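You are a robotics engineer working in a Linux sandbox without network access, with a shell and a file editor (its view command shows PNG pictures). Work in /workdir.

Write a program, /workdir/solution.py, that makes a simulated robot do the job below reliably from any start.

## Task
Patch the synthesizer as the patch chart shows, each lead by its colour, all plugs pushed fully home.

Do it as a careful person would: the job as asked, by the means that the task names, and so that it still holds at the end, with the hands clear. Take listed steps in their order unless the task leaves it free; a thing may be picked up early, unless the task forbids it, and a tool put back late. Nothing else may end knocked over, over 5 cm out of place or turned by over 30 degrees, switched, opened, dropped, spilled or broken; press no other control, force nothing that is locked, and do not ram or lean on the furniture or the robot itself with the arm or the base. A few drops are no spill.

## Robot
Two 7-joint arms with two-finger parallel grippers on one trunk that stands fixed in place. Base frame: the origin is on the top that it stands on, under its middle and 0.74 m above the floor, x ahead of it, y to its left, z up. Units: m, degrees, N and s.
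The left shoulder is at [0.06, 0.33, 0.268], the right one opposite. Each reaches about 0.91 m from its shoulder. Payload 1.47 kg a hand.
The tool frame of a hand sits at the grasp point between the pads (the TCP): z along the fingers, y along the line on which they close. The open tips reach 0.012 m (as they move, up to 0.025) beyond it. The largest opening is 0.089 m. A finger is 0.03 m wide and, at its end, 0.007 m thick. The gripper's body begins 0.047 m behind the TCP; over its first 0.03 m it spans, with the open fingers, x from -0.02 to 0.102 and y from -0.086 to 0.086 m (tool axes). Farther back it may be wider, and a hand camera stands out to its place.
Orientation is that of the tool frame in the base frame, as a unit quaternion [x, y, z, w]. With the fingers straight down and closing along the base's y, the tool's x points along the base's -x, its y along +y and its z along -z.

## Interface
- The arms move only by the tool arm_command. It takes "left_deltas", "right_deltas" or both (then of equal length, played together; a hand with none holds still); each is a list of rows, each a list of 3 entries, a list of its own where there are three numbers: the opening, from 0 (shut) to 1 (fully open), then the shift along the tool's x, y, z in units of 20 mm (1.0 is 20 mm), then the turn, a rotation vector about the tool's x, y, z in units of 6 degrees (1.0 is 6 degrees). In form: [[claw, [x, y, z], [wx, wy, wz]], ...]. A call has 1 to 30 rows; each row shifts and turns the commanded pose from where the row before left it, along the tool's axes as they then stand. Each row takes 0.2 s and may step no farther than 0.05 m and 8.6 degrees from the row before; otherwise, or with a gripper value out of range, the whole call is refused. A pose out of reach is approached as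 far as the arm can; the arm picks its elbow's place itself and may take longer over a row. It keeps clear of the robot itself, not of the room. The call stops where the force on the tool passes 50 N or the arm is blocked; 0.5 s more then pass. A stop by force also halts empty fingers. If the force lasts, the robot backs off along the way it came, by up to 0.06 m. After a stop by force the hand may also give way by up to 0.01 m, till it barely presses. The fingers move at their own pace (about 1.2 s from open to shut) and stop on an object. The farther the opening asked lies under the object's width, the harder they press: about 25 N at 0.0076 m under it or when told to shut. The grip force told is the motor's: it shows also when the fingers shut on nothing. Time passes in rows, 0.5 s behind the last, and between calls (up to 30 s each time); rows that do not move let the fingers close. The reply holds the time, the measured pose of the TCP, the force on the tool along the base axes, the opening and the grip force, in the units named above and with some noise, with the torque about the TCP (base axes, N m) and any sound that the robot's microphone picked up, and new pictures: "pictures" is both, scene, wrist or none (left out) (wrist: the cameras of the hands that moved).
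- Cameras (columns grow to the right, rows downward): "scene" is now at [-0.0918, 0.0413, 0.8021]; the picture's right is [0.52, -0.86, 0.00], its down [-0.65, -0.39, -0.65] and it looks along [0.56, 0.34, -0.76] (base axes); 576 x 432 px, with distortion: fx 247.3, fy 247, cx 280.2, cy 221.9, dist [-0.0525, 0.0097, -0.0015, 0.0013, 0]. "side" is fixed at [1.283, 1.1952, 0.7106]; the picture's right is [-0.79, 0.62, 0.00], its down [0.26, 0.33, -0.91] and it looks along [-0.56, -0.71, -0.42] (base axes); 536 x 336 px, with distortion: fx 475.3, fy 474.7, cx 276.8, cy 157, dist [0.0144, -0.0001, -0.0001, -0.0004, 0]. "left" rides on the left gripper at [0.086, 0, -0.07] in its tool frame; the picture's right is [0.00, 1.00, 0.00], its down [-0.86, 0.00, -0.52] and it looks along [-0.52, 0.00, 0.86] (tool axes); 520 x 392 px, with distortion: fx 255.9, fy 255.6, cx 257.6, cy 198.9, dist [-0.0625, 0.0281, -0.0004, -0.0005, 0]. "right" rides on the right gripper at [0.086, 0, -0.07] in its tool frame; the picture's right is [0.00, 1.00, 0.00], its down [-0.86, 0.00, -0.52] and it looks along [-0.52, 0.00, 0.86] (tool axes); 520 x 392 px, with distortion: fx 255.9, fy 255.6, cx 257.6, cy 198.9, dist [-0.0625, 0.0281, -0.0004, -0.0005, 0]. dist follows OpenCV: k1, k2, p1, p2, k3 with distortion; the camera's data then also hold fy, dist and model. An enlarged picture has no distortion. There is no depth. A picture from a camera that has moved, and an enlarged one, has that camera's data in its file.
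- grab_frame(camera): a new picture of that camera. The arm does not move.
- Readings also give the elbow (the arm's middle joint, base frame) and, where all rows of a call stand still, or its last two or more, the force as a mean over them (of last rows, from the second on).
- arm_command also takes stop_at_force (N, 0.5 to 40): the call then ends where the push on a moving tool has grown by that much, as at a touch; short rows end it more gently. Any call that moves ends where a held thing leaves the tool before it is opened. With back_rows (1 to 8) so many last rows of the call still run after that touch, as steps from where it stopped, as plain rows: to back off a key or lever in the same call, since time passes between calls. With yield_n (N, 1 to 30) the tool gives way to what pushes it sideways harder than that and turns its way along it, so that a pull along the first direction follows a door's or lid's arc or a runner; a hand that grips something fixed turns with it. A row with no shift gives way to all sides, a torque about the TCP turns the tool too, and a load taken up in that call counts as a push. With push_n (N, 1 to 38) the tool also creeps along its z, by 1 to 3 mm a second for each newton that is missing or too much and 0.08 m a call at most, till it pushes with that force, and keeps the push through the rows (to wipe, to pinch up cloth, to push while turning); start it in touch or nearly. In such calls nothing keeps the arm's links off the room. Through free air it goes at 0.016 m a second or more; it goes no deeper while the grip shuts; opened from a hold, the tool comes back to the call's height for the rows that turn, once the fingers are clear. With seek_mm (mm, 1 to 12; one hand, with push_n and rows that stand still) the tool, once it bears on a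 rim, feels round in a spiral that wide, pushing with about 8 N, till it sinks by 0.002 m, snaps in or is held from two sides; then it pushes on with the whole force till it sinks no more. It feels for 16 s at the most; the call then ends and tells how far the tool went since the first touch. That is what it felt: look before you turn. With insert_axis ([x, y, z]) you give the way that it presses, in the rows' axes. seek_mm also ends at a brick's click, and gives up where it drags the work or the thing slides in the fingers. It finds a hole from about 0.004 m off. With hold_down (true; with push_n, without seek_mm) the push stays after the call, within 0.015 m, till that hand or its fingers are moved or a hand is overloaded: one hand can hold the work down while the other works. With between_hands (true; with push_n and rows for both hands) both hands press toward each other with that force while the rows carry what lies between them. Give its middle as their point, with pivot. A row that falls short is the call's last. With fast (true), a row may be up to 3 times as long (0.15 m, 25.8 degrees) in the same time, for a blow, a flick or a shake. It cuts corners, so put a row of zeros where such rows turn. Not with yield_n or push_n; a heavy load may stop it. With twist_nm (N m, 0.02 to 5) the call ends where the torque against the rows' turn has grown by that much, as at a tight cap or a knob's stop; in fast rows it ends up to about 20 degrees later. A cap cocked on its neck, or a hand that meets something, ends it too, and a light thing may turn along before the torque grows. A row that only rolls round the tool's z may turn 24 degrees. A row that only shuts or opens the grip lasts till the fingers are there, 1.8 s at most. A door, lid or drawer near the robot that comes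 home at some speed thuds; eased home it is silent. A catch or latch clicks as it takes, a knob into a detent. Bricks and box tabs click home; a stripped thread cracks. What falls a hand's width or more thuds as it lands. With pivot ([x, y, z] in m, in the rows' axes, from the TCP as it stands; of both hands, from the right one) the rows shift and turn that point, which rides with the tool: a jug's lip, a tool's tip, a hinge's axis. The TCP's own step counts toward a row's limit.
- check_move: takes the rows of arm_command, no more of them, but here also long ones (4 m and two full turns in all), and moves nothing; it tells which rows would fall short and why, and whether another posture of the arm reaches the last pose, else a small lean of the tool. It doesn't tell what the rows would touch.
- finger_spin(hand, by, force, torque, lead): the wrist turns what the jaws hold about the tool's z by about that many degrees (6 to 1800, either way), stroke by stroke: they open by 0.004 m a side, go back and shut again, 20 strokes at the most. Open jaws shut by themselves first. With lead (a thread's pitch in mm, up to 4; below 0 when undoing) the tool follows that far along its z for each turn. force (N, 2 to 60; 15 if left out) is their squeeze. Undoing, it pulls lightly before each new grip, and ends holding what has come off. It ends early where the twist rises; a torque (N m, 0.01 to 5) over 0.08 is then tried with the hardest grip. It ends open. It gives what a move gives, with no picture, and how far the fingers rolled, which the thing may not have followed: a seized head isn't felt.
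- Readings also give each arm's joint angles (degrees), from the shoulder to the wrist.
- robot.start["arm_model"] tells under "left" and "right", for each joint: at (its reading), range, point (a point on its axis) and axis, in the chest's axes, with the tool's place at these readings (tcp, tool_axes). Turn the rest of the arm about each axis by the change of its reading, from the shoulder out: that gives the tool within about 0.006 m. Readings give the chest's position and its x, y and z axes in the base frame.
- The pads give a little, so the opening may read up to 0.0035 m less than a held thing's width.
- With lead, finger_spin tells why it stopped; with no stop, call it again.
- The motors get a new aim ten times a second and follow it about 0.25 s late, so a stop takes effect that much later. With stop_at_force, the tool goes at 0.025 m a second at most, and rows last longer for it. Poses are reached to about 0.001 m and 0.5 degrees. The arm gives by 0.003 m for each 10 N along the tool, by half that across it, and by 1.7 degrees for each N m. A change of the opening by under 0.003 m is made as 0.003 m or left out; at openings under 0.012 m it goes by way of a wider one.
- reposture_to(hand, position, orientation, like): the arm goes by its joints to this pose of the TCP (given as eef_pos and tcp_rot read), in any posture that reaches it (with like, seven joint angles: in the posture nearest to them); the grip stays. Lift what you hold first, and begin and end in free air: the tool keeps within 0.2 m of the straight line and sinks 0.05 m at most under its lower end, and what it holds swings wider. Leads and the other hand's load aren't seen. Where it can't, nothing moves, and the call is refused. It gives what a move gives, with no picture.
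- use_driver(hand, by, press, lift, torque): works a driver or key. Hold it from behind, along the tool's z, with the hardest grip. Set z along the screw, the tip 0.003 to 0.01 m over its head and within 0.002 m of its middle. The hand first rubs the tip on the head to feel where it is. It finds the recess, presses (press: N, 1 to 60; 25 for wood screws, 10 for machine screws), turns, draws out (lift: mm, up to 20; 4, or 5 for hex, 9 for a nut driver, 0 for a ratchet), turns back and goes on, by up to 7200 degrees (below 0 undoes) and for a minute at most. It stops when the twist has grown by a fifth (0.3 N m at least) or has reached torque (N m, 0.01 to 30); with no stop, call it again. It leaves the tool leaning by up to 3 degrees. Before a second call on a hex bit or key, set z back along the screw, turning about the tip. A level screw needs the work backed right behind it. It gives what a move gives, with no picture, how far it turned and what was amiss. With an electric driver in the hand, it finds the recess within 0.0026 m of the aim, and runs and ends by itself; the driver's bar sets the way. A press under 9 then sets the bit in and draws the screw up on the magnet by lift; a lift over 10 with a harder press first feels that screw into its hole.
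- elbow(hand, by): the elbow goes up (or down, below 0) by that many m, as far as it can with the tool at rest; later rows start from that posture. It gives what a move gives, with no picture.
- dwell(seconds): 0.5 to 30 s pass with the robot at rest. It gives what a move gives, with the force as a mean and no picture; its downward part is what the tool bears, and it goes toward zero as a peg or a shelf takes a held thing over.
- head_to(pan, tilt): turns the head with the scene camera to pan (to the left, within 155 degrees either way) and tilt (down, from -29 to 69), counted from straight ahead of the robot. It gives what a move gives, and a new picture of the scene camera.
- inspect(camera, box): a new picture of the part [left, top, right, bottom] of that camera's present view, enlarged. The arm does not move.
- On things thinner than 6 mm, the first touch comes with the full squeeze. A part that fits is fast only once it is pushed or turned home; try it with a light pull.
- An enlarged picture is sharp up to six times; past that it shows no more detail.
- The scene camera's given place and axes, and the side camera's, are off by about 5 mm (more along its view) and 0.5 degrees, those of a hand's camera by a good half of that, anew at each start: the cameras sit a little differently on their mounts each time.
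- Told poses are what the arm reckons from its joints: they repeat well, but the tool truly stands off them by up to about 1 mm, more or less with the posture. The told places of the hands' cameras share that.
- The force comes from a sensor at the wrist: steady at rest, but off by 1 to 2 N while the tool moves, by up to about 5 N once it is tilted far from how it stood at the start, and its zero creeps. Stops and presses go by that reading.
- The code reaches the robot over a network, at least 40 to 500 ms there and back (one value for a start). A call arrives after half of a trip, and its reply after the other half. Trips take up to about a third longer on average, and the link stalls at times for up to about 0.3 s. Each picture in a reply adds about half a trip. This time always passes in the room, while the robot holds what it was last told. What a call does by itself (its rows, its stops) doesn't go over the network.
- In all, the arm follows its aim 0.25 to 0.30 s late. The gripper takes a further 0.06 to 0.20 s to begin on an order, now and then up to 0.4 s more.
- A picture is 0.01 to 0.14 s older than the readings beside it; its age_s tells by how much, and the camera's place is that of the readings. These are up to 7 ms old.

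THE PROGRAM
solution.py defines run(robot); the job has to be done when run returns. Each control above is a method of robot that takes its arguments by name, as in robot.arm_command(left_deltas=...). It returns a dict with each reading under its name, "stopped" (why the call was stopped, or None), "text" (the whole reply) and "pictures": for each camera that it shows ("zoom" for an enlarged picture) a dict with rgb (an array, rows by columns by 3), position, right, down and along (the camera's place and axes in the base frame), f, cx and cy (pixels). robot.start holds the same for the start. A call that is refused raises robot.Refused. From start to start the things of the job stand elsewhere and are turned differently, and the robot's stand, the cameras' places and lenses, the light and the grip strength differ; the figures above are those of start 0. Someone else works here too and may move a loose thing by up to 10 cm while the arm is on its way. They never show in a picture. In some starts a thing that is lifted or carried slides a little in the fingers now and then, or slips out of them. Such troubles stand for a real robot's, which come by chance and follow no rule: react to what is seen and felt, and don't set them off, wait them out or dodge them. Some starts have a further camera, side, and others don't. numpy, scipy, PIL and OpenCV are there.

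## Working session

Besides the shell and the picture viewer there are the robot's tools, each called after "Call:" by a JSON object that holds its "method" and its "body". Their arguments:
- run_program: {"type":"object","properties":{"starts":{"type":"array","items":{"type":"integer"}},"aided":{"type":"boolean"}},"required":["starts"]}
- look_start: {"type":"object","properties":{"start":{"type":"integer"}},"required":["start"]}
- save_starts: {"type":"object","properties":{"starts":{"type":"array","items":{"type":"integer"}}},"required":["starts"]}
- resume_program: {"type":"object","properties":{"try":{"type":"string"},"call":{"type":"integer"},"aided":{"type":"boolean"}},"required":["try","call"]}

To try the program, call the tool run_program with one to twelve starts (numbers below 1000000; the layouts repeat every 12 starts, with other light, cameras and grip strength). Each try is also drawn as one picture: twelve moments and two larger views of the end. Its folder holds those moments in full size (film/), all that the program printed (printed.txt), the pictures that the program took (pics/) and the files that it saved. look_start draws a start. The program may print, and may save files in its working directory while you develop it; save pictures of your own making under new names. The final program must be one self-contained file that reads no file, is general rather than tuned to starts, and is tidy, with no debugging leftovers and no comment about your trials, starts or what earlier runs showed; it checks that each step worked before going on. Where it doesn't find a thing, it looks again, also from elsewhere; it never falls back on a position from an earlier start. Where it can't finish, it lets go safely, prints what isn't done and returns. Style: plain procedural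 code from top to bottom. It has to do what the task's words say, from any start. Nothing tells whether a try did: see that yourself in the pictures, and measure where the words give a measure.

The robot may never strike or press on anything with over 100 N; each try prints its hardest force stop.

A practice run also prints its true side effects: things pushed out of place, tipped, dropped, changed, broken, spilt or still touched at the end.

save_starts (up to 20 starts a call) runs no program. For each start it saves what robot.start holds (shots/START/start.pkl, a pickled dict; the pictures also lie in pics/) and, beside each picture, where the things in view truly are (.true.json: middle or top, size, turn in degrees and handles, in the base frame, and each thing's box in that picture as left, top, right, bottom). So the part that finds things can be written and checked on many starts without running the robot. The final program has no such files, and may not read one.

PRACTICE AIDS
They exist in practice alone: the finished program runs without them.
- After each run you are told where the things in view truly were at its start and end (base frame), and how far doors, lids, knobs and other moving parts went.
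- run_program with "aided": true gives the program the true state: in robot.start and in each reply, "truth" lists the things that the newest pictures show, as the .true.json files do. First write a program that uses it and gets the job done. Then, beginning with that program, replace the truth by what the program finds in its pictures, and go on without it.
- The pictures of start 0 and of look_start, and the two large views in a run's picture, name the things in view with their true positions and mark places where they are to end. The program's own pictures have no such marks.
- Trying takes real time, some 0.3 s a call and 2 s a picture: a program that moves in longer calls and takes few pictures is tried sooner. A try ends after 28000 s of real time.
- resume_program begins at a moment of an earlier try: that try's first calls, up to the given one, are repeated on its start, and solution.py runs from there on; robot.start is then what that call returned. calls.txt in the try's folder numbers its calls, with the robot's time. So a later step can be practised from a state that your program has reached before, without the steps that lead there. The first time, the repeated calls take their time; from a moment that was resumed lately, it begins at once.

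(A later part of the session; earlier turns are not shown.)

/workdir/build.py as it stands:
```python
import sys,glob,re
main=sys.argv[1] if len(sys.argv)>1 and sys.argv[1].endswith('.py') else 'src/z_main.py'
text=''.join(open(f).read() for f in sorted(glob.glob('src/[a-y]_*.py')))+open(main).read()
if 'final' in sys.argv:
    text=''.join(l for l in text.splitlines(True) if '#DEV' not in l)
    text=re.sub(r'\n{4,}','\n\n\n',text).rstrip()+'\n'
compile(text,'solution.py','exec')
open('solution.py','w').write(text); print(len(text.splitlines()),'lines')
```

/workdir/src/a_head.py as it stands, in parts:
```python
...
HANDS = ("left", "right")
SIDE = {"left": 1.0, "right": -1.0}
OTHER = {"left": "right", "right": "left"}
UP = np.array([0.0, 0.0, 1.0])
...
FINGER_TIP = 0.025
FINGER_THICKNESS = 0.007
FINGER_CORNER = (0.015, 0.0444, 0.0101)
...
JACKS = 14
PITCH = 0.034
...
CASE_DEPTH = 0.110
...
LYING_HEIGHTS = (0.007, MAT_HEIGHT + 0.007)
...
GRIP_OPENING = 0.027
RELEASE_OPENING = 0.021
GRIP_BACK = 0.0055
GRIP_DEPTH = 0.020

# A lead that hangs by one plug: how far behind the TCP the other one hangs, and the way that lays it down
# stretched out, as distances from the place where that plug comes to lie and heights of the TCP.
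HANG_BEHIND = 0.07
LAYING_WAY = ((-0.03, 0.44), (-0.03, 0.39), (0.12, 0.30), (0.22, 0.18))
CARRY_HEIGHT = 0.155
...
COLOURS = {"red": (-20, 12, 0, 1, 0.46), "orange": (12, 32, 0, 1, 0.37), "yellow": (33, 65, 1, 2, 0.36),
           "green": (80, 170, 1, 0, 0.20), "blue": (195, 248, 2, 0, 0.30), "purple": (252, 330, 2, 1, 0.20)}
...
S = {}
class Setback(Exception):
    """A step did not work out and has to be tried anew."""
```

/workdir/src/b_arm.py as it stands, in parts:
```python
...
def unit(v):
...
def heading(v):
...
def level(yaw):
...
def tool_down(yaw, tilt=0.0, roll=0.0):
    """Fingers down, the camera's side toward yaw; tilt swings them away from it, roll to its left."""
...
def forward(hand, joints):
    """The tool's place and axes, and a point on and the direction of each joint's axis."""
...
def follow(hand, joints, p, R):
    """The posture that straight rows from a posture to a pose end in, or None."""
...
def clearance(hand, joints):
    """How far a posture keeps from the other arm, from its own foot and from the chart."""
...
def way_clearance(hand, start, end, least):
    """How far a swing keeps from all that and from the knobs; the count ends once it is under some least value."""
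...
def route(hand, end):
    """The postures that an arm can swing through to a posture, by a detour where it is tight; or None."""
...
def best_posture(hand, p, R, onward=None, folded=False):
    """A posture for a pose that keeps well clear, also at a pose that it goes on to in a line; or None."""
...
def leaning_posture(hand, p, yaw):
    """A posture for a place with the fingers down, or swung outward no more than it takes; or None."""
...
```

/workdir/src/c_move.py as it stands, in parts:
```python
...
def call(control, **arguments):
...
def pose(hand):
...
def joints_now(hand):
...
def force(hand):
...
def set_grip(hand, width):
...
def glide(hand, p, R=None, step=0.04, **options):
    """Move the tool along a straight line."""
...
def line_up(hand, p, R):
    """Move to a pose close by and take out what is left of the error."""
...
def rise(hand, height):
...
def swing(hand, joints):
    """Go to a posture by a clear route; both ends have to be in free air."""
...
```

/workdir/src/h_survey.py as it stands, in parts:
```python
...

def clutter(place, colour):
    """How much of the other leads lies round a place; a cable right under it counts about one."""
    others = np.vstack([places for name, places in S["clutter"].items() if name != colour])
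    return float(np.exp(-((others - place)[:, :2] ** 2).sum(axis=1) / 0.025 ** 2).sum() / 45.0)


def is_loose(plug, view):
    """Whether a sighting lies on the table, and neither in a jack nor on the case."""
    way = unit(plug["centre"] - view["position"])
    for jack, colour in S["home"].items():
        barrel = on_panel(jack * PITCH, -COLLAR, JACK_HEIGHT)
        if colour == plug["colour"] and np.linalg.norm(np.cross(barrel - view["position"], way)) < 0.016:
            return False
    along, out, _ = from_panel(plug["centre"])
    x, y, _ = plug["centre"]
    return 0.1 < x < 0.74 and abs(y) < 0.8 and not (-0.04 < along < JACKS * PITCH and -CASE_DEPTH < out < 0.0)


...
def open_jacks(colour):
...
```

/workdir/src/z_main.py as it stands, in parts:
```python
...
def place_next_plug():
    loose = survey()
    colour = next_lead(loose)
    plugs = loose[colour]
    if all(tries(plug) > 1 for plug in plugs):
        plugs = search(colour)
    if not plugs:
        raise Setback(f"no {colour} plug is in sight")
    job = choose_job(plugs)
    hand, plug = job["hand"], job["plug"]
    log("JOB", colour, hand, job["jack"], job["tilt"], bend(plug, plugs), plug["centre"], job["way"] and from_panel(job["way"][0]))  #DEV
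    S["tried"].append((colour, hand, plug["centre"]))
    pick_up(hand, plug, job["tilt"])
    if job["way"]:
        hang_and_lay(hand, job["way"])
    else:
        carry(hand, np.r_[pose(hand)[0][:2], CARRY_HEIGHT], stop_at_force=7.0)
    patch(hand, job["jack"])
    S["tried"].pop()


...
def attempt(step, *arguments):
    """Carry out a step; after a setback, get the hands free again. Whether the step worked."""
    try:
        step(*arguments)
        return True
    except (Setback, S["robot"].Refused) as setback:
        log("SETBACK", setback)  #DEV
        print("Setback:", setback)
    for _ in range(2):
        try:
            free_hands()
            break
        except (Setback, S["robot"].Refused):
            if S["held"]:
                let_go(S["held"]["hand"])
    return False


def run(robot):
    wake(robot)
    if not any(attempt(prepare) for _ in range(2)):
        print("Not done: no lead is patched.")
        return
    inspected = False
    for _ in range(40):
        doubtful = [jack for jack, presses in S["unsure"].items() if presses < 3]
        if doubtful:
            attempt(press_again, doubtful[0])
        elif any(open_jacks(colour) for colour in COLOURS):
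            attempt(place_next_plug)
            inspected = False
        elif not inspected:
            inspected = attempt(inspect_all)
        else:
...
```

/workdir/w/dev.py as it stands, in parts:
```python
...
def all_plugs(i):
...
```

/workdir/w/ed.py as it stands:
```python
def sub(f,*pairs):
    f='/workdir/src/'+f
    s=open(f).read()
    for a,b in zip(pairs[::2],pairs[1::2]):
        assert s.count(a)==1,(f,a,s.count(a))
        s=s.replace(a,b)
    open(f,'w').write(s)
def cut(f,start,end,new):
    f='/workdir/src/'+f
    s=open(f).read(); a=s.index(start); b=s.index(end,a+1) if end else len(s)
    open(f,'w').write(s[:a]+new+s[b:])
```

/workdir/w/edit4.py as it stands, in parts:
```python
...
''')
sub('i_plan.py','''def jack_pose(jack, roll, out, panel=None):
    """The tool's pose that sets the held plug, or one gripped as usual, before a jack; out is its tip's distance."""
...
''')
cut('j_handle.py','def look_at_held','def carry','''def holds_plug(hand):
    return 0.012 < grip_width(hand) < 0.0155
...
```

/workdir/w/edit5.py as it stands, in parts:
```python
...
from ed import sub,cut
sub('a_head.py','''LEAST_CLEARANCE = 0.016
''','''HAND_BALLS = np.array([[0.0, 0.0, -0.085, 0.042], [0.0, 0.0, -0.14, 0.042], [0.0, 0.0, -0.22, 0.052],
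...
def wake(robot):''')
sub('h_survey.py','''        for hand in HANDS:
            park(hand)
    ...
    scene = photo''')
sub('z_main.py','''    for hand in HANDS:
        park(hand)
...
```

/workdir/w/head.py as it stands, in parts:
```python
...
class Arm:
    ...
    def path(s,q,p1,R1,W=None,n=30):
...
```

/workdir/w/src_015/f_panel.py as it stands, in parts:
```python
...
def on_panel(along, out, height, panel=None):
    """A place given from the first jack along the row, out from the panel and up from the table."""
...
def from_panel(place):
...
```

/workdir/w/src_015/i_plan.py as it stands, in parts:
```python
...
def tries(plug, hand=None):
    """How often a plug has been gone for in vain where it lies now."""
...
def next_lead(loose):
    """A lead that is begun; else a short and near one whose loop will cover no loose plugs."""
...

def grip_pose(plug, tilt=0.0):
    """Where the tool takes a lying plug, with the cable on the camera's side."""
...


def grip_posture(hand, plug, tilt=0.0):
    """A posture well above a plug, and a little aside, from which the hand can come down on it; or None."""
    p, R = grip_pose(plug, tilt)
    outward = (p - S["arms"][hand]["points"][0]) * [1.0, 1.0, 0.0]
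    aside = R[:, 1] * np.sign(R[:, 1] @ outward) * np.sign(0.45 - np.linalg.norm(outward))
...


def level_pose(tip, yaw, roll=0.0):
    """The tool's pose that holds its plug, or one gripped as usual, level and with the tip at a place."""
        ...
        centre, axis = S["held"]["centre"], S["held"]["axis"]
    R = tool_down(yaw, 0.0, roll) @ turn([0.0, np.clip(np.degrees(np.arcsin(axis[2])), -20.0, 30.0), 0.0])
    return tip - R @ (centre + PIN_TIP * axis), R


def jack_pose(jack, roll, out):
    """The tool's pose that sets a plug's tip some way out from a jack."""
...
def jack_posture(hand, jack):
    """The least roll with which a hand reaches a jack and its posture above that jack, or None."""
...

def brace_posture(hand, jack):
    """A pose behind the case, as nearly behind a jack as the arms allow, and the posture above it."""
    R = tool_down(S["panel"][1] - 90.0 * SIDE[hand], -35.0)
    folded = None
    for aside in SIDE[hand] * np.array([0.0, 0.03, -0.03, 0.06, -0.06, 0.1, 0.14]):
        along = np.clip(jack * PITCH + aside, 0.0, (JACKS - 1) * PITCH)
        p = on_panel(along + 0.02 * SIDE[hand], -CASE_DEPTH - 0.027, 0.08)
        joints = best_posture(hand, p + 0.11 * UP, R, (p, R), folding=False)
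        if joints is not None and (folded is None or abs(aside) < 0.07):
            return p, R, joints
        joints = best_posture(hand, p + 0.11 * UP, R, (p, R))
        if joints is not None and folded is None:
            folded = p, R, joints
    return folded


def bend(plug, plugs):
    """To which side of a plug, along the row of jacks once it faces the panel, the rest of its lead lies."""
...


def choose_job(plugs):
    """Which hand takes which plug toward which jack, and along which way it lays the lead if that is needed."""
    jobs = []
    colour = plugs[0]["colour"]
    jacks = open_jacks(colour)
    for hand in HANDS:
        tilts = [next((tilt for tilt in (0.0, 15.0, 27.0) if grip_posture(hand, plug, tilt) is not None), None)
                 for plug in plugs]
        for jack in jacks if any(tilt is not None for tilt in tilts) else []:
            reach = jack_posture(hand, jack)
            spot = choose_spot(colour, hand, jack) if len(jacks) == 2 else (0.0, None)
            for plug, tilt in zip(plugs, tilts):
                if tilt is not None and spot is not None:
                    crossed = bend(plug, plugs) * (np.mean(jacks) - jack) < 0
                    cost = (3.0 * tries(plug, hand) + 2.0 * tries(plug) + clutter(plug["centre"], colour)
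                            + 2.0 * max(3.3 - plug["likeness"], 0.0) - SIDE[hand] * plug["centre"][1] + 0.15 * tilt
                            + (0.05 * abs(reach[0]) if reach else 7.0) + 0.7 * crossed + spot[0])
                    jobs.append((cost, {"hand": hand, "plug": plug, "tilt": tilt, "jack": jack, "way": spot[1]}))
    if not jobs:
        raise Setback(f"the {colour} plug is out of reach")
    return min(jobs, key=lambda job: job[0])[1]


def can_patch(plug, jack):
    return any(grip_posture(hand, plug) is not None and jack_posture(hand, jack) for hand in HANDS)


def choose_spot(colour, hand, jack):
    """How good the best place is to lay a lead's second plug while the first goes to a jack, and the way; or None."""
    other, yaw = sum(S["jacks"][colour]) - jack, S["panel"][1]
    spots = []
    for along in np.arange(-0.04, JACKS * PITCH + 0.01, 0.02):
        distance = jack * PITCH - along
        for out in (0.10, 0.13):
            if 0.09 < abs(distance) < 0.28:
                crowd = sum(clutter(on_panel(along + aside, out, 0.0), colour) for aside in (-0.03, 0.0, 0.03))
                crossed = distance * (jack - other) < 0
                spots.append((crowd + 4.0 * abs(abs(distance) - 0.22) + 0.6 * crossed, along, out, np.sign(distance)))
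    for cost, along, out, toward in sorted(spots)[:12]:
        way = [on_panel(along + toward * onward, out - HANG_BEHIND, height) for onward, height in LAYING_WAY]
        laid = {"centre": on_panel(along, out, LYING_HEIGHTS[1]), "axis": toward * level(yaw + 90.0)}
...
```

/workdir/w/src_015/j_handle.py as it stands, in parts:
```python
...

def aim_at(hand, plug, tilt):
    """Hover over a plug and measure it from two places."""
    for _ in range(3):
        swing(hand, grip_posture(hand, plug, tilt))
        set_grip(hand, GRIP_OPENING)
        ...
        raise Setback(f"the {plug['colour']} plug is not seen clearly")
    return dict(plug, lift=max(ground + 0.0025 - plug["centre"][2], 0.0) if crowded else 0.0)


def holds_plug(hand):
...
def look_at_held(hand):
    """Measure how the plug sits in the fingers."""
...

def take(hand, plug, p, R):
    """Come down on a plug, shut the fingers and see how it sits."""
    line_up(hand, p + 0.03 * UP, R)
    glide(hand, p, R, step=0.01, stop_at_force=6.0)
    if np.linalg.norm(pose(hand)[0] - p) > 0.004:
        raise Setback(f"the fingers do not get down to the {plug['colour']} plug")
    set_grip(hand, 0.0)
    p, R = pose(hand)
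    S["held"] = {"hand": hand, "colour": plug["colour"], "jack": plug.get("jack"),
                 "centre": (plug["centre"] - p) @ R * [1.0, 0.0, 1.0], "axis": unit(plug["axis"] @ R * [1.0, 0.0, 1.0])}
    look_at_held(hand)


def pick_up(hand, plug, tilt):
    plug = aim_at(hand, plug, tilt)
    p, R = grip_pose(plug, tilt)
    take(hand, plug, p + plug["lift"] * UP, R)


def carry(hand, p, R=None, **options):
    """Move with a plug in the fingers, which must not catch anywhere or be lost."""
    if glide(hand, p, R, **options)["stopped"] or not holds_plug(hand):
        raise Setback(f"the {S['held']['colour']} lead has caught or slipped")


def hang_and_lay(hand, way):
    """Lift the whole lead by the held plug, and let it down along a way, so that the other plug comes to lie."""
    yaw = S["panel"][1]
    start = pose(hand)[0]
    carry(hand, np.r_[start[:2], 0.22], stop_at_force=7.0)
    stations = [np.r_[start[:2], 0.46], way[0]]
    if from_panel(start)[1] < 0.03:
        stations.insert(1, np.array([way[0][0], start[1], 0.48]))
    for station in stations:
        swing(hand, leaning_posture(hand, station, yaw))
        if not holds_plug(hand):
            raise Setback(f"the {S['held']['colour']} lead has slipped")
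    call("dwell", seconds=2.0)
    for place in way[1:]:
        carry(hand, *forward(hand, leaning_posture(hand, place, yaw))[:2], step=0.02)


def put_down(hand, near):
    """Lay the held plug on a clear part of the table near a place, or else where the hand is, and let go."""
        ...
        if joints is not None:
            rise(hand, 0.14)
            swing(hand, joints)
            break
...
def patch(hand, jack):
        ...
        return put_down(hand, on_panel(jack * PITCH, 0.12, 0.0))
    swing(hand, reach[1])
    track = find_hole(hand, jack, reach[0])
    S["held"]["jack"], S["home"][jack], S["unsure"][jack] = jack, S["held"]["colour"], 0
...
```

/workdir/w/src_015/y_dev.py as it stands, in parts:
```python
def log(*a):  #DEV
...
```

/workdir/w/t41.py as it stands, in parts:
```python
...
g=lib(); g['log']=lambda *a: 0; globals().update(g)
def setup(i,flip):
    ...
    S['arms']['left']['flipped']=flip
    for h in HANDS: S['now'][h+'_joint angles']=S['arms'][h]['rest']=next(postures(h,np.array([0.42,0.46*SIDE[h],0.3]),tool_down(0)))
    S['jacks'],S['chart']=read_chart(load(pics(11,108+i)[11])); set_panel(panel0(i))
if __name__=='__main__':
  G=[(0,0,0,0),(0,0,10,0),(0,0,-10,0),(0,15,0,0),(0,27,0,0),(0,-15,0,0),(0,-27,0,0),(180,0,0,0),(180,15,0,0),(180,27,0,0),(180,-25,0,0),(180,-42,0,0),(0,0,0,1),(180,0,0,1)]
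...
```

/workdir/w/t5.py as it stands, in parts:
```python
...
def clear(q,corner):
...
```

```bash
cd /workdir; cat > w/edit6.py <<'E'
import sys; sys.path.insert(0,'w')
from ed import sub,cut
sub('a_head.py','''GRIP_DEPTH = 0.020
''','''GRIP_DEPTH = 0.020

# The tilt and roll of the hand with which a plug can be taken, the best first.
GRIPS = ((0.0, 0.0), (0.0, 7.0), (0.0, -7.0), (0.0, 13.0), (0.0, -13.0), (27.0, 0.0), (27.0, 13.0), (27.0, -13.0))
''','LAYING_WAY = ((-0.03, 0.44), (-0.03, 0.39), (0.12, 0.30), (0.22, 0.18))','LAYING_WAY = ((-0.05, 0.44), (-0.05, 0.39), (0.10, 0.30), (0.20, 0.18))','HANG_BEHIND = 0.07','HANG_BEHIND = 0.062')
cut('h_survey.py','def clutter(','def is_loose(','''def clutter(place, colour):
    """How much of the other leads lies round a place; a loose cable under it counts about one, a patched one three."""
    return sum(np.exp(-((places - place)[:, :2] ** 2).sum(axis=1) / 0.032 ** 2).sum() / (58.0 if open_jacks(name) else 19.0)
               for name, places in S["clutter"].items() if name != colour)


''')
cut('i_plan.py','def grip_pose(','def level_pose(','''def grip_pose(plug, grip):
    """Where the tool takes a lying plug, with the cable on the camera's side and the fingertips off the table."""
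    R = tool_down(heading(plug["axis"]), *grip)
    centre = np.array([0.0004 * grip[0] - GRIP_BACK, 0.0, GRIP_DEPTH])
    corner = np.array([FINGER_CORNER[0], GRIP_OPENING / 2 + FINGER_THICKNESS, FINGER_TIP - 0.001])
    lowest = np.abs(R[2]) @ corner + R[2] @ centre
    centre[2] += max(lowest - 0.0058, 0.0) / -R[2, 2]
    return plug["centre"] - R @ centre, R


def grip_posture(hand, plug, grip):
    """A posture well above a plug, and a little aside, from which the hand can come down on it; or None."""
    p, R = grip_pose(plug, grip)
    outward = (p - S["arms"][hand]["points"][0]) * [1.0, 1.0, 0.0]
    aside = R[:, 1] * np.sign(R[:, 1] @ outward) * np.sign(0.45 - np.linalg.norm(outward))
    return best_posture(hand, p + 0.035 * aside - 0.115 * R[:, 2], R, (p, R))


def best_grip(hand, plug):
    return next((grip for grip in GRIPS if grip_posture(hand, plug, grip) is not None), None)


''')
sub('i_plan.py','-20.0, 30.0), 0.0])','-30.0, 30.0), 0.0])')
cut('i_plan.py','def brace_posture(','def bend(','''def brace_posture(hand, jack):
    """A pose behind the case, as nearly behind a jack as the arms allow, and the posture above it; or None."""
    R = tool_down(S["panel"][1] - 90.0 * SIDE[hand], -35.0)
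    for asides in ((0.0, 0.03, -0.03, 0.06, -0.06), (0.1, 0.14)):
        for folded, aside in ((folded, aside) for folded in (False, True) for aside in asides):
            along = np.clip(jack * PITCH + aside * SIDE[hand], 0.0, (JACKS - 1) * PITCH)
            p = on_panel(along + 0.02 * SIDE[hand], -CASE_DEPTH - 0.027, 0.08)
            joints = best_posture(hand, p + 0.11 * UP, R, (p, R), folded)
            if joints is not None and route(hand, joints):
                return p, R, joints
    return None


''')
cut('i_plan.py','def choose_job(',None,'''def choose_job(plugs):
    """Which hand takes which plug toward which jack, and along which way it lays the lead if that is needed."""
    jobs = []
    colour = plugs[0]["colour"]
    jacks = open_jacks(colour)
    for hand in HANDS:
        grips = [best_grip(hand, plug) for plug in plugs]
        for jack in jacks if any(grips) else []:
            reach = jack_posture(hand, jack)
            spot = choose_spot(colour, hand, jack) if len(jacks) == 2 else (0.0, None)
            for plug, grip in zip(plugs, grips):
                if grip and spot:
                    crossed = bend(plug, plugs) * (np.mean(jacks) - jack) < 0
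                    cost = (3.0 * tries(plug, hand) + 2.0 * tries(plug) + min(clutter(plug["centre"], colour), 2.0)
                            + 2.0 * max(3.3 - plug["likeness"], 0.0) - SIDE[hand] * plug["centre"][1]
                            + 0.15 * grip[0] + 0.1 * abs(grip[1]) + (0.05 * abs(reach[0]) if reach else 7.0)
                            + 0.7 * crossed + spot[0])
                    jobs.append((cost, {"hand": hand, "plug": plug, "grip": grip, "jack": jack, "way": spot[1]}))
    if not jobs:
        raise Setback(f"the {colour} plug is out of reach")
    return min(jobs, key=lambda job: job[0])[1]


def can_patch(plug, jack):
    return any(grip_posture(hand, plug, GRIPS[0]) is not None and jack_posture(hand, jack) for hand in HANDS)


def choose_spot(colour, hand, jack):
    """How good the best place is to lay a lead's second plug while the first goes to a jack, and the way; or None."""
    other, yaw = sum(S["jacks"][colour]) - jack, S["panel"][1]
    spots = []
    for along in np.arange(-0.05, JACKS * PITCH + 0.01, 0.02):
        distance = jack * PITCH - along
        for out in (0.10, 0.13):
            if 0.09 < abs(distance) < 0.27:
                crowd = sum(clutter(on_panel(along - np.sign(distance) * ahead, out, 0.0), colour)
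                            for ahead in (-0.025, 0.005, 0.035))
                crossed = distance * (jack - other) < 0
                spots.append((crowd + 4.0 * abs(abs(distance) - 0.2) + 0.6 * crossed, along, out, np.sign(distance)))
    for cost, along, out, toward in sorted(spots)[:14]:
        places = [on_panel(along + toward * onward, out - HANG_BEHIND, height) for onward, height in LAYING_WAY]
        way = [leaning_posture(hand, place, yaw) for place in places]
        laid = {"centre": on_panel(along, out, LYING_HEIGHTS[1]), "axis": toward * level(yaw + 90.0)}
        if all(joints is not None for joints in way) and can_patch(laid, other):
            log("spot", colour, hand, jack, along, out, cost)  #DEV
            return cost + 3.0 * (1.0 + forward(hand, way[0])[1][2, 2]), way
    return None


''')
sub('j_handle.py','def aim_at(hand, plug, tilt)','def aim_at(hand, plug, grip)','grip_posture(hand, plug, tilt))','grip_posture(hand, plug, grip))',
'''    p, R = grip_pose(plug, tilt)
    glide(hand, p + 0.05 * UP, R)''','''    p, R = grip_pose(plug, grip)
    glide(hand, p - 0.05 * R[:, 2], R)''')
cut('j_handle.py','def take(','def carry(','''def take(hand, plug, p, R):
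    """Come down on a plug, shut the fingers and see how it sits; what lies close beside it is shouldered aside."""
    line_up(hand, p - 0.025 * R[:, 2], R)
    for _ in range(4):
        glide(hand, p, R, step=0.004, stop_at_force=4.0)
        if np.linalg.norm(pose(hand)[0] - p) < 0.004 or "jack" in plug:
            break
        log("SHOULDER", (pose(hand)[0] - p) * 1e3, force(hand))  #DEV
        set_grip(hand, 0.042)
        glide(hand, pose(hand)[0] - 0.006 * R[:, 2], R)
        set_grip(hand, RELEASE_OPENING)
    if np.linalg.norm(pose(hand)[0] - p) > 0.004:
        raise Setback(f"the fingers do not get down to the {plug['colour']} plug")
    set_grip(hand, 0.0)
    p, R = pose(hand)
    S["held"] = {"hand": hand, "colour": plug["colour"], "jack": plug.get("jack"),
                 "centre": (plug["centre"] - p) @ R * [1.0, 0.0, 1.0], "axis": unit(plug["axis"] @ R * [1.0, 0.0, 1.0])}
    look_at_held(hand)


def pick_up(hand, plug, grip):
    plug = aim_at(hand, plug, grip)
    p, R = grip_pose(plug, grip)
    if plug["crowded"]:
        set_grip(hand, RELEASE_OPENING)
    take(hand, plug, p, R)


''')
sub('j_handle.py','''    return dict(plug, lift=max(ground + 0.0025 - plug["centre"][2], 0.0) if crowded else 0.0)''','''    return dict(plug, crowded=crowded)''')
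cut('j_handle.py','def hang_and_lay(','def put_down(','''def hang_and_lay(hand, way):
    """Lift the whole lead by the held plug, and let it down along a way, so that the other plug comes to lie."""
    start, end = pose(hand)[0], forward(hand, way[0])[0]
    carry(hand, np.r_[start[:2], 0.22], stop_at_force=7.0)
    places = [np.r_[start[:2], 0.46]] + [np.array([end[0], start[1], 0.48])] * int(from_panel(start)[1] < 0.03)
    for joints in [leaning_posture(hand, place, S["panel"][1]) for place in places] + way[:1]:
        swing(hand, joints)
        if not holds_plug(hand):
            raise Setback(f"the {S['held']['colour']} lead has slipped")
    call("dwell", seconds=2.0)
    for joints in way[1:]:
        carry(hand, *forward(hand, joints)[:2], step=0.02)


''')
sub('j_handle.py','''    swing(hand, reach[1])
    track =''','''    bring(hand, reach[1])
    track =''','''            rise(hand, 0.14)
            swing(hand, joints)''','''            rise(hand, 0.14)
            bring(hand, joints)''','def hang_and_lay(','''def bring(hand, joints):
    """Take the held plug to a posture; along a line and feeling for any pull on its cable, if the arm can."""
    p, R = forward(hand, joints)[:2]
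    straight = follow(hand, joints_now(hand), p, R)
    if straight is not None and way_clearance(hand, joints_now(hand), straight, 0.0) > 0.008:
        carry(hand, p, R, stop_at_force=6.0)
    swing(hand, joints)


def hang_and_lay(''')
sub('z_main.py','job["tilt"], bend(plug, plugs), plug["centre"], job["way"] and from_panel(job["way"][0]))','job["grip"], bend(plug, plugs), plug["centre"], job["way"] and from_panel(forward(hand, job["way"][0])[0]))','pick_up(hand, plug, job["tilt"])','pick_up(hand, plug, job["grip"])',
'''        print("Setback:", setback)
''','')
E
python3 w/edit6.py && cat > w/t43.py <<'E'
from t41 import *
def cable(a,b,n=400):
    return a+np.linspace(0,1,n)[:,None]*(b-a)
notes=[]
def lg(*a):
    if a[0]=='route' and (a[3]>0): notes.append('R%s%d/%.0f'%(a[1][0],a[3],a[2]*1e3))
g['log']=lg
def mv(h,j,tag=''):
    r=None if j is None else route(h,j)
    if r is None: notes.append('FAIL-'+tag); 
    if j is not None: S['now'][h+'_joint angles']=j
def gl(h,p,R,tag):
    j=follow(h,joints_now(h),p,R)
    if j is None: notes.append('nofollow-'+tag); return
    if clearance(h,j)<0.01: notes.append('tight-%s%.0f'%(tag,clearance(h,j)*1e3))
    S['now'][h+'_joint angles']=j
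def job(j):
    h=j['hand']; o=OTHER[h]; mv(h,grip_posture(h,j['plug'],j['grip']),'grip'); p,R=grip_pose(j['plug'],j['grip']); gl(h,p,R,'down')
    gl(h,np.r_[p[:2],0.22 if j['way'] else 0.155],R,'up')
    if j['way']:
        end=forward(h,j['way'][0])[0]
        for q in [np.r_[p[:2],0.46]]+[np.array([end[0],p[1],0.48])]*int(from_panel(p)[1]<0.03): mv(h,leaning_posture(h,q,S['panel'][1]),'hang')
        mv(h,j['way'][0],'way0')
        for w in j['way'][1:]: gl(h,*forward(h,w)[:2],'lay')
    reach=jack_posture(h,j['jack'])
    if reach is None: notes.append('NOJACK')
    else:
        st=follow(h,joints_now(h),*forward(h,reach[1])[:2])
        if st is not None and way_clearance(h,joints_now(h),st,0.0)>0.008: S['now'][h+'_joint angles']=st
        else: notes.append('nostraight')
        mv(h,reach[1],'jack'); gl(h,*jack_pose(j['jack'],reach[0],0.0),'in')
        g['log']=lambda *a:0; b=brace_posture(o,j['jack']); g['log']=lg
        if b is None: notes.append('NOBRACE')
        else:
            d=from_panel(b[0])[0]-0.02*SIDE[o]-j['jack']*PITCH
            if abs(d)>0.01 or b[2][5]<0: notes.append('b%+.0f%s'%(d*100,'F'*int(b[2][5]<0)))
            mv(o,b[2],'brace'); gl(o,b[0],b[1],'bdown'); gl(o,np.r_[b[0][:2],0.19],b[1],'bup')
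        p,R=forward(h,joints_now(h))[:2]; gl(h,np.r_[p[:2],0.17],R,'rise')
    for k in sorted(HANDS,key=lambda k:-SIDE[k]*forward(k,joints_now(k))[0][1]): mv(k,S['arms'][k]['rest'],'park'+k[0])
def sim(i,flip):
    setup(i,flip)
    loose={c:[dict(colour=c,centre=p,axis=t,likeness=3.5) for k,p,t in all_plugs(i) if k==c] for c in COLOURS}
    S['clutter']={c:np.vstack([np.vstack([cable(p['centre'],p['centre']+0.17*p['axis'],170),cable(p['centre']-0.012*p['axis'],p['centre']+0.012*p['axis'],80)]) for p in loose[c]]) for c in COLOURS}
    out=[]; t0=time.time()
    while loose:
        c=next_lead(loose); P=loose.pop(c); j=choose_job(P); notes.clear(); job(j)
        w=[forward(j['hand'],q) for q in j['way']]; a=from_panel(w[0][0]); tw=np.sign(from_panel(w[-1][0])[0]-a[0]); spot=(a[0]-tw*LAYING_WAY[0][0],a[1]+HANG_BEHIND)
        lean=np.degrees(np.arccos(-w[0][1][2,2]))
        txt='%s %s%s%s (%.2f %.2f%s) %s'%(c[:3],j['hand'][0],j['jack'],' g%d,%d'%j['grip'] if any(j['grip']) else '',*spot,' L%.0f'%lean if lean>2 else '',' '.join(notes))
        S['home'][j['jack']]=c
        j2=choose_job([dict(colour=c,centre=on_panel(*spot,0.019),axis=tw*level(S['panel'][1]+90),likeness=3.5)]); notes.clear(); job(j2)
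        out.append(txt+' > %s%s%s %s'%(j2['hand'][0],j2['jack'],' g%d,%d'%j2['grip'] if any(j2['grip']) else '',' '.join(notes)))
        a,b=np.array(S['jacks'][c])*PITCH; far=0.04+(0.32-(b-a))/2
        S['clutter'][c]=np.vstack([cable(on_panel(a,0.052,0),on_panel(a,far,0),120),cable(on_panel(b,0.052,0),on_panel(b,far,0),120),cable(on_panel(a,far,0),on_panel(b,far,0),int(1000*(b-a)))])
        for k in S['jacks'][c]: S['home'][k]=c
    print(i,'F'*flip,S['panel'][0][:2].round(2),'|'.join(out).replace('  ',' '),round(time.time()-t0),flush=True)
if __name__=='__main__':
    for i in map(int,sys.argv[2].split(',')): sim(i,bool(int(sys.argv[1])))
E
(python3 w/t43.py 0 0,1,2,3,4,7,8,10 > w/o0.txt 2>&1 &  python3 w/t43.py 1 0,1,2,3,4,5,8,10 > w/o1.txt 2>&1; wait); cat w/o0.txt w/o1.txt
```

```text
0  [ 0.45 -0.13] gre l5 (0.37 0.10) Rr3/19 > l7 b-3|blu l3 (0.33 0.13) Rr2/13 > l4 Rr2/13|pur l9 (0.47 0.13) b-6 > l11 b-10|ora l6 (0.47 0.13) b-3 > l10 b-6|yel r8 (0.01 0.10) > r1 b+3|red l2 (-0.05 0.13 L30) > r0 b+6 5
1  [ 0.46 -0.22] gre l5 (0.37 0.10) > l7 |blu l3 (0.33 0.13) > l4 |pur r9 (0.47 0.13 L45) Rl2/11 > l11 b-3|ora l6 g0,13 (0.47 0.13) > l10 b-3|yel r8 (0.01 0.10) Rl2/12 > r1 b+6|red l2 (-0.05 0.13 L45) > r0 b+10 5
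2  [ 0.44 -0.24] gre l5 (0.37 0.10) Rr2/14 > l7 Rr3/21|blu l3 (0.33 0.13) > l4 Rr2/16|pur r9 (0.47 0.13 L45) > l11 b-6|yel r8 (0.01 0.10) > r1 b+6|ora l6 g0,7 (0.47 0.13) Rr2/16 > l10 b-3|red l2 (-0.05 0.13 L60) > r0 b+6 4
3  [ 0.44 -0.12] gre l5 (0.37 0.10) b-3 > l7 b-6|blu l3 (0.33 0.13) Rr3/20 > l4 b-3|pur l9 (0.47 0.13) b-6 Rr3/11 > l11 b-10|yel r8 (0.01 0.10) > r1 Rl3/12|ora l6 (0.47 0.13) b-3 Rr3/18 > l10 b-10|red l2 (-0.05 0.13 L30) Rr2/13 > r0 b+3 5
4  [ 0.45 -0.3 ] gre l5 (0.37 0.10) > l7 |blu l3 (0.33 0.13) > l4 |pur r9 (0.47 0.13 L30) Rl3/24 > l11 Rr3/11|yel r8 (0.01 0.10) Rl3/18 > r1 b+10|ora l6 (0.47 0.13) > l10 Rr3/16|red l2 (-0.05 0.10 L60) > r0 b+10 4
7  [ 0.44 -0.23] gre l5 (0.37 0.10) Rr2/17 > l7 Rr3/25|blu l3 (0.33 0.13) > l4 |pur r9 (0.47 0.10 L45) > l11 b-3 Rr3/12|yel r8 (0.01 0.10) Rl2/15 > r1 b+6|ora l6 (0.47 0.13) > l10 b-3|red l2 (-0.05 0.13 L60) > r0 b+6 4
8  [ 0.43 -0.09] gre l5 (0.37 0.10) Rr4/19 > l7 b-3 Rr3/13|blu l3 (0.33 0.13) Rr2/17 > l4 Rr3/24|pur l9 (0.47 0.13) b-6 > l11 b-14|ora l6 (0.47 0.13) b-3 > l10 b-10|yel r8 (0.01 0.10) > r1 Rl3/20|red l2 (-0.05 0.13 L30) > r0 b+3 4
10  [ 0.45 -0.29] gre l5 (0.37 0.10) > l7 Rr2/16|blu l3 (0.33 0.13) > l4 |pur r11 (0.47 0.10 L30) > l9 b-3|ora l6 (0.47 0.13) > l10 b-3|yel r8 (0.01 0.10) Rl2/11 > r1 b+10|red l2 (-0.05 0.10 L60) > r0 b+10 3
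0 F [ 0.45 -0.13] gre l5 (0.37 0.10) Rr3/19 > l7 b-3|blu l3 (0.33 0.13) Rr2/13 > l4 Rr2/13|pur l9 (0.47 0.13) b-6 > l11 b-10|ora l6 g0,7 (0.47 0.13) b-3 > l10 b-6|yel r8 (0.01 0.10) b-0F Rl17/20 Rl52/14 > r1 b+3|red l2 (-0.05 0.13 L30) > r0 b+6 5
Traceback (most recent call last):
  File "/workdir/w/t43.py", line 58, in <module>
    for i in map(int,sys.argv[2].split(',')): sim(i,bool(int(sys.argv[1])))
                                              ~~~^^^^^^^^^^^^^^^^^^^^^^^^^^
  File "/workdir/w/t43.py", line 46, in sim
    c=next_lead(loose); P=loose.pop(c); j=choose_job(P); notes.clear(); job(j)
                                          ~~~~~~~~~~^^^
  File "/workdir/src/i_plan.py", line 108, in choose_job
    raise Setback(f"the {colour} plug is out of reach")
Setback: the orange plug is out of reach
```

```bash
cd /workdir; cat > w/edit7.py <<'E'
import sys; sys.path.insert(0,'w')
from ed import sub,cut
cut('a_head.py','# The tilt and roll of the hand','\n# A lead that hangs','''# The ways to take a plug, the best first: the hand's roll round the plug, and whether the wrist is folded under.
GRIPS = ((0.0, False), (7.0, False), (-7.0, False), (13.0, False), (-13.0, False), (0.0, True))
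''')
cut('i_plan.py','def grip_pose(','def best_grip(','''def grip_pose(plug, grip):
    """Where the tool takes a lying plug, with the cable on the camera's side and both fingertips off the table."""
    R = tool_down(heading(plug["axis"]), 0.0, grip[0])
    return plug["centre"] - R @ [-GRIP_BACK, 0.0, GRIP_DEPTH + 0.012 * abs(R[2, 1])], R


def grip_posture(hand, plug, grip):
    """A posture well above a plug, and a little aside, from which the hand can come down on it; or None."""
    p, R = grip_pose(plug, grip)
    outward = (p - S["arms"][hand]["points"][0]) * [1.0, 1.0, 0.0]
    aside = R[:, 1] * np.sign(R[:, 1] @ outward) * np.sign(0.45 - np.linalg.norm(outward))
    return best_posture(hand, p + 0.035 * aside - 0.115 * R[:, 2], R, (p, R), folded=grip[1])


''')
sub('i_plan.py','0.15 * grip[0] + 0.1 * abs(grip[1])','0.1 * abs(grip[0]) + 3.0 * grip[1]','-30.0, 30.0), 0.0])','-20.0, 30.0), 0.0])')
cut('i_plan.py','    for cost, along, out, toward in sorted(spots)[:14]:',None,'''    best = None
    for cost, along, out, toward in sorted(spots)[:14]:
        if best and cost > best[0]:
            break
        places = [on_panel(along + toward * onward, out - HANG_BEHIND, height) for onward, height in LAYING_WAY]
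        way = [leaning_posture(hand, place, yaw) for place in places]
        laid = {"centre": on_panel(along, out, LYING_HEIGHTS[1]), "axis": toward * level(yaw + 90.0)}
        if all(joints is not None for joints in way) and can_patch(laid, other):
            cost += 3.0 * (1.0 + forward(hand, way[0])[1][2, 2])
            log("spot", colour, hand, jack, along, out, cost)  #DEV
            if best is None or cost < best[0]:
                best = cost, way
    return best


''')
E
python3 w/edit7.py; (python3 w/t43.py 1 1,2,3,4 > w/o0.txt 2>&1 &  python3 w/t43.py 1 5,8,10,11 > w/o1.txt 2>&1; wait); cat w/o0.txt w/o1.txt
```

```text
1 F [ 0.46 -0.22] gre l5 (0.37 0.10) nofollow-in > l7 |blu l3 (0.33 0.13) > l4 |pur r9 (0.43 0.10 L30) b-0F Rl92/19 Rl97/30 > l11 b-3|ora l6 g0,1 (0.47 0.13) > l10 b-3|yel r8 (0.01 0.10) Rl1/15 nofollow-bup > r1 b+6 Rl2/12|red l2 (-0.05 0.13 L45) tight-up6 > r0 b+10 5
2 F [ 0.44 -0.24] gre l5 (0.37 0.10) Rr3/22 > l7 Rr3/21|blu l3 (0.33 0.13) Rr2/10 > l4 Rr3/27|pur r9 (0.43 0.10 L30) > l11 b-6|yel r8 (0.01 0.10) > r1 b+6|ora l6 g0,1 (0.47 0.13) Rr2/16 > l10 b-3|red l2 (-0.05 0.10 L45) > r0 b+6 4
3 F [ 0.44 -0.12] gre l5 (0.37 0.10) b-3 > l7 b-6|blu l3 (0.33 0.13) Rr3/20 > l4 b-3|pur l9 (0.47 0.13) b-6 Rr3/11 > l11 b-10|yel r8 (0.01 0.10) b+0F Rl2/16 Rl14/14 > r1 Rl3/15|ora l6 (0.47 0.13) b-3 Rr3/18 > l10 b-10|red l2 (-0.05 0.13 L30) b-3 > r0 b+3 5
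4 F [ 0.45 -0.3 ] gre l5 (0.37 0.10) > l7 Rr2/14|blu r3 (0.33 0.13 L15) b+6 > l4 |pur r9 (0.41 0.10 L15) Rl3/24 > l11 Rr3/11|yel r8 (0.01 0.10) Rl3/18 > r1 b+10|ora l6 (0.47 0.13) Rr2/18 > l10 Rr3/16|red l2 (-0.05 0.10 L60) > r0 b+10 4
5 F [ 0.43 -0.12] gre l5 (0.37 0.10) Rr4/19 > l7 b-3 Rr3/17|blu l3 (0.33 0.13) Rr3/30 > l4 Rr3/24|pur l9 (0.47 0.10) b-6 > l11 b-10|yel r8 (0.01 0.10) b-0F Rl2/13 Rl52/14 > r1 Rl3/15|ora l6 (0.47 0.13) b-3 > l10 b-6|red l2 (-0.05 0.13 L30) Rr3/26 > r0 b+3 5
8 F [ 0.43 -0.09] gre l5 (0.37 0.10) Rr4/19 > l7 b-3 Rr3/13|blu l3 (0.33 0.13) Rr2/17 > l4 Rr3/24|pur l9 (0.47 0.10) b-6 > l11 b-14|ora l6 (0.47 0.13) b-3 > l10 b-10|yel r8 (0.01 0.10) b-0F Rl2/12 Rl52/10 > r1 Rl3/17|red l2 (-0.05 0.13 L30) Rr2/14 > r0 b+3 5
10 F [ 0.45 -0.29] gre l5 (0.37 0.10) Rr3/25 > l7 Rr2/16|blu l3 (0.33 0.13) > l4 Rr3/29|pur r9 (0.47 0.10 L30) Rl2/16 > l11 b-3|ora l6 g7,0 (0.47 0.13) Rr3/20 > l10 b-3|yel r8 (0.01 0.10) Rl3/21 > r1 b+10|red l2 (-0.05 0.10 L60) > r0 b+10 4
11 F [ 0.45 -0.23] gre l5 (0.37 0.10) Rr3/24 > l7 Rr3/23|blu l3 (0.33 0.13) Rr2/14 > l4 Rr2/12|pur r9 (0.43 0.10 L30) b-3 Rl3/19 > l11 b-6|yel r8 (0.01 0.10) Rl2/16 > r1 b+6|ora l6 g7,0 (0.47 0.13) Rr2/10 > l10 b-3|red l2 (-0.05 0.10 L45) > r0 b+6 4
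```

```bash
cd /workdir; python3 - <<'E'
import sys; sys.path.insert(0,'w')
from ed import sub,cut
sub('i_plan.py','''    for asides in ((0.0, 0.03, -0.03, 0.06, -0.06), (0.1, 0.14)):
        for folded, aside in ((folded, aside) for folded in (False, True) for aside in asides):''','''    for folded in (False, True):
        for aside in (0.0, 0.03, -0.03, 0.06, -0.06, 0.1, 0.14):''')
sub('z_main.py','for _ in range(40):','for _ in range(22):')
E
(python3 w/t43.py 1 0,1,3 > w/o0.txt 2>&1 &  python3 w/t43.py 1 5,8,9 > w/o1.txt 2>&1; wait); cat w/o0.txt w/o1.txt; python3 build.py
```

```text
0 F [ 0.45 -0.13] gre l5 (0.37 0.10) Rr3/19 > l7 b-3|blu l3 (0.33 0.13) Rr2/13 > l4 Rr2/13|pur l9 (0.47 0.10) b-6 > l11 b-10|ora l6 g7,0 (0.47 0.13) b-3 > l10 b-6|yel r8 (0.01 0.10) b-0F Rl17/20 Rl52/14 > r1 b+3|red l2 (-0.05 0.13 L30) > r0 b+6 6
1 F [ 0.46 -0.22] gre l5 (0.37 0.10) nofollow-in > l7 |blu l3 (0.33 0.13) > l4 |pur r9 (0.43 0.10 L30) b-0F Rl92/19 Rl97/30 > l11 b-3|ora l6 g0,1 (0.47 0.13) > l10 b-3|yel r8 (0.01 0.10) Rl1/15 nofollow-bup > r1 b+6 Rl2/12|red l2 (-0.05 0.13 L45) tight-up6 > r0 b+10 6
3 F [ 0.44 -0.12] gre l5 (0.37 0.10) b-3 > l7 b-6|blu l3 (0.33 0.13) Rr3/20 > l4 b-3|pur l9 (0.47 0.13) b-6 Rr3/11 > l11 b-10|yel r8 (0.01 0.10) b+10 > r1 Rl3/15|ora l6 (0.47 0.13) b-3 Rr3/18 > l10 b-10|red l2 (-0.05 0.13 L30) b-3 > r0 b+3 5
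5 F [ 0.43 -0.12] gre l5 (0.37 0.10) Rr4/19 > l7 b-3 Rr3/17|blu l3 (0.33 0.13) Rr3/30 > l4 Rr3/24|pur l9 (0.47 0.10) b-6 > l11 b-10|yel r8 (0.01 0.10) b+14 > r1 Rl3/15|ora l6 (0.47 0.13) b-3 > l10 b-6|red l2 (-0.05 0.13 L30) Rr3/26 > r0 b+3 5
8 F [ 0.43 -0.09] gre l5 (0.37 0.10) Rr4/19 > l7 b-3 Rr3/13|blu l3 (0.33 0.13) Rr2/17 > l4 Rr3/24|pur l9 (0.47 0.10) b-6 > l11 b-14|ora l6 (0.47 0.13) b-3 > l10 b-10|yel r8 (0.01 0.10) b-0F Rl2/12 Rl52/10 > r1 Rl3/17|red l2 (-0.05 0.13 L30) Rr2/14 > r0 b+3 6
9 F [ 0.45 -0.1 ] gre l5 (0.37 0.10) b-3 > l7 b-6|blu l3 (0.33 0.13) Rr3/19 > l4 b-3|pur l9 (0.47 0.13) b-10 > l11 b-10|ora l6 (0.47 0.13) b-3 Rr3/18 > l10 b-10|yel r8 (0.01 0.10) b+10 > r1 b+3|red l2 (-0.05 0.13 L30) Rr2/13 > r0 b+3 5
1562 lines
```

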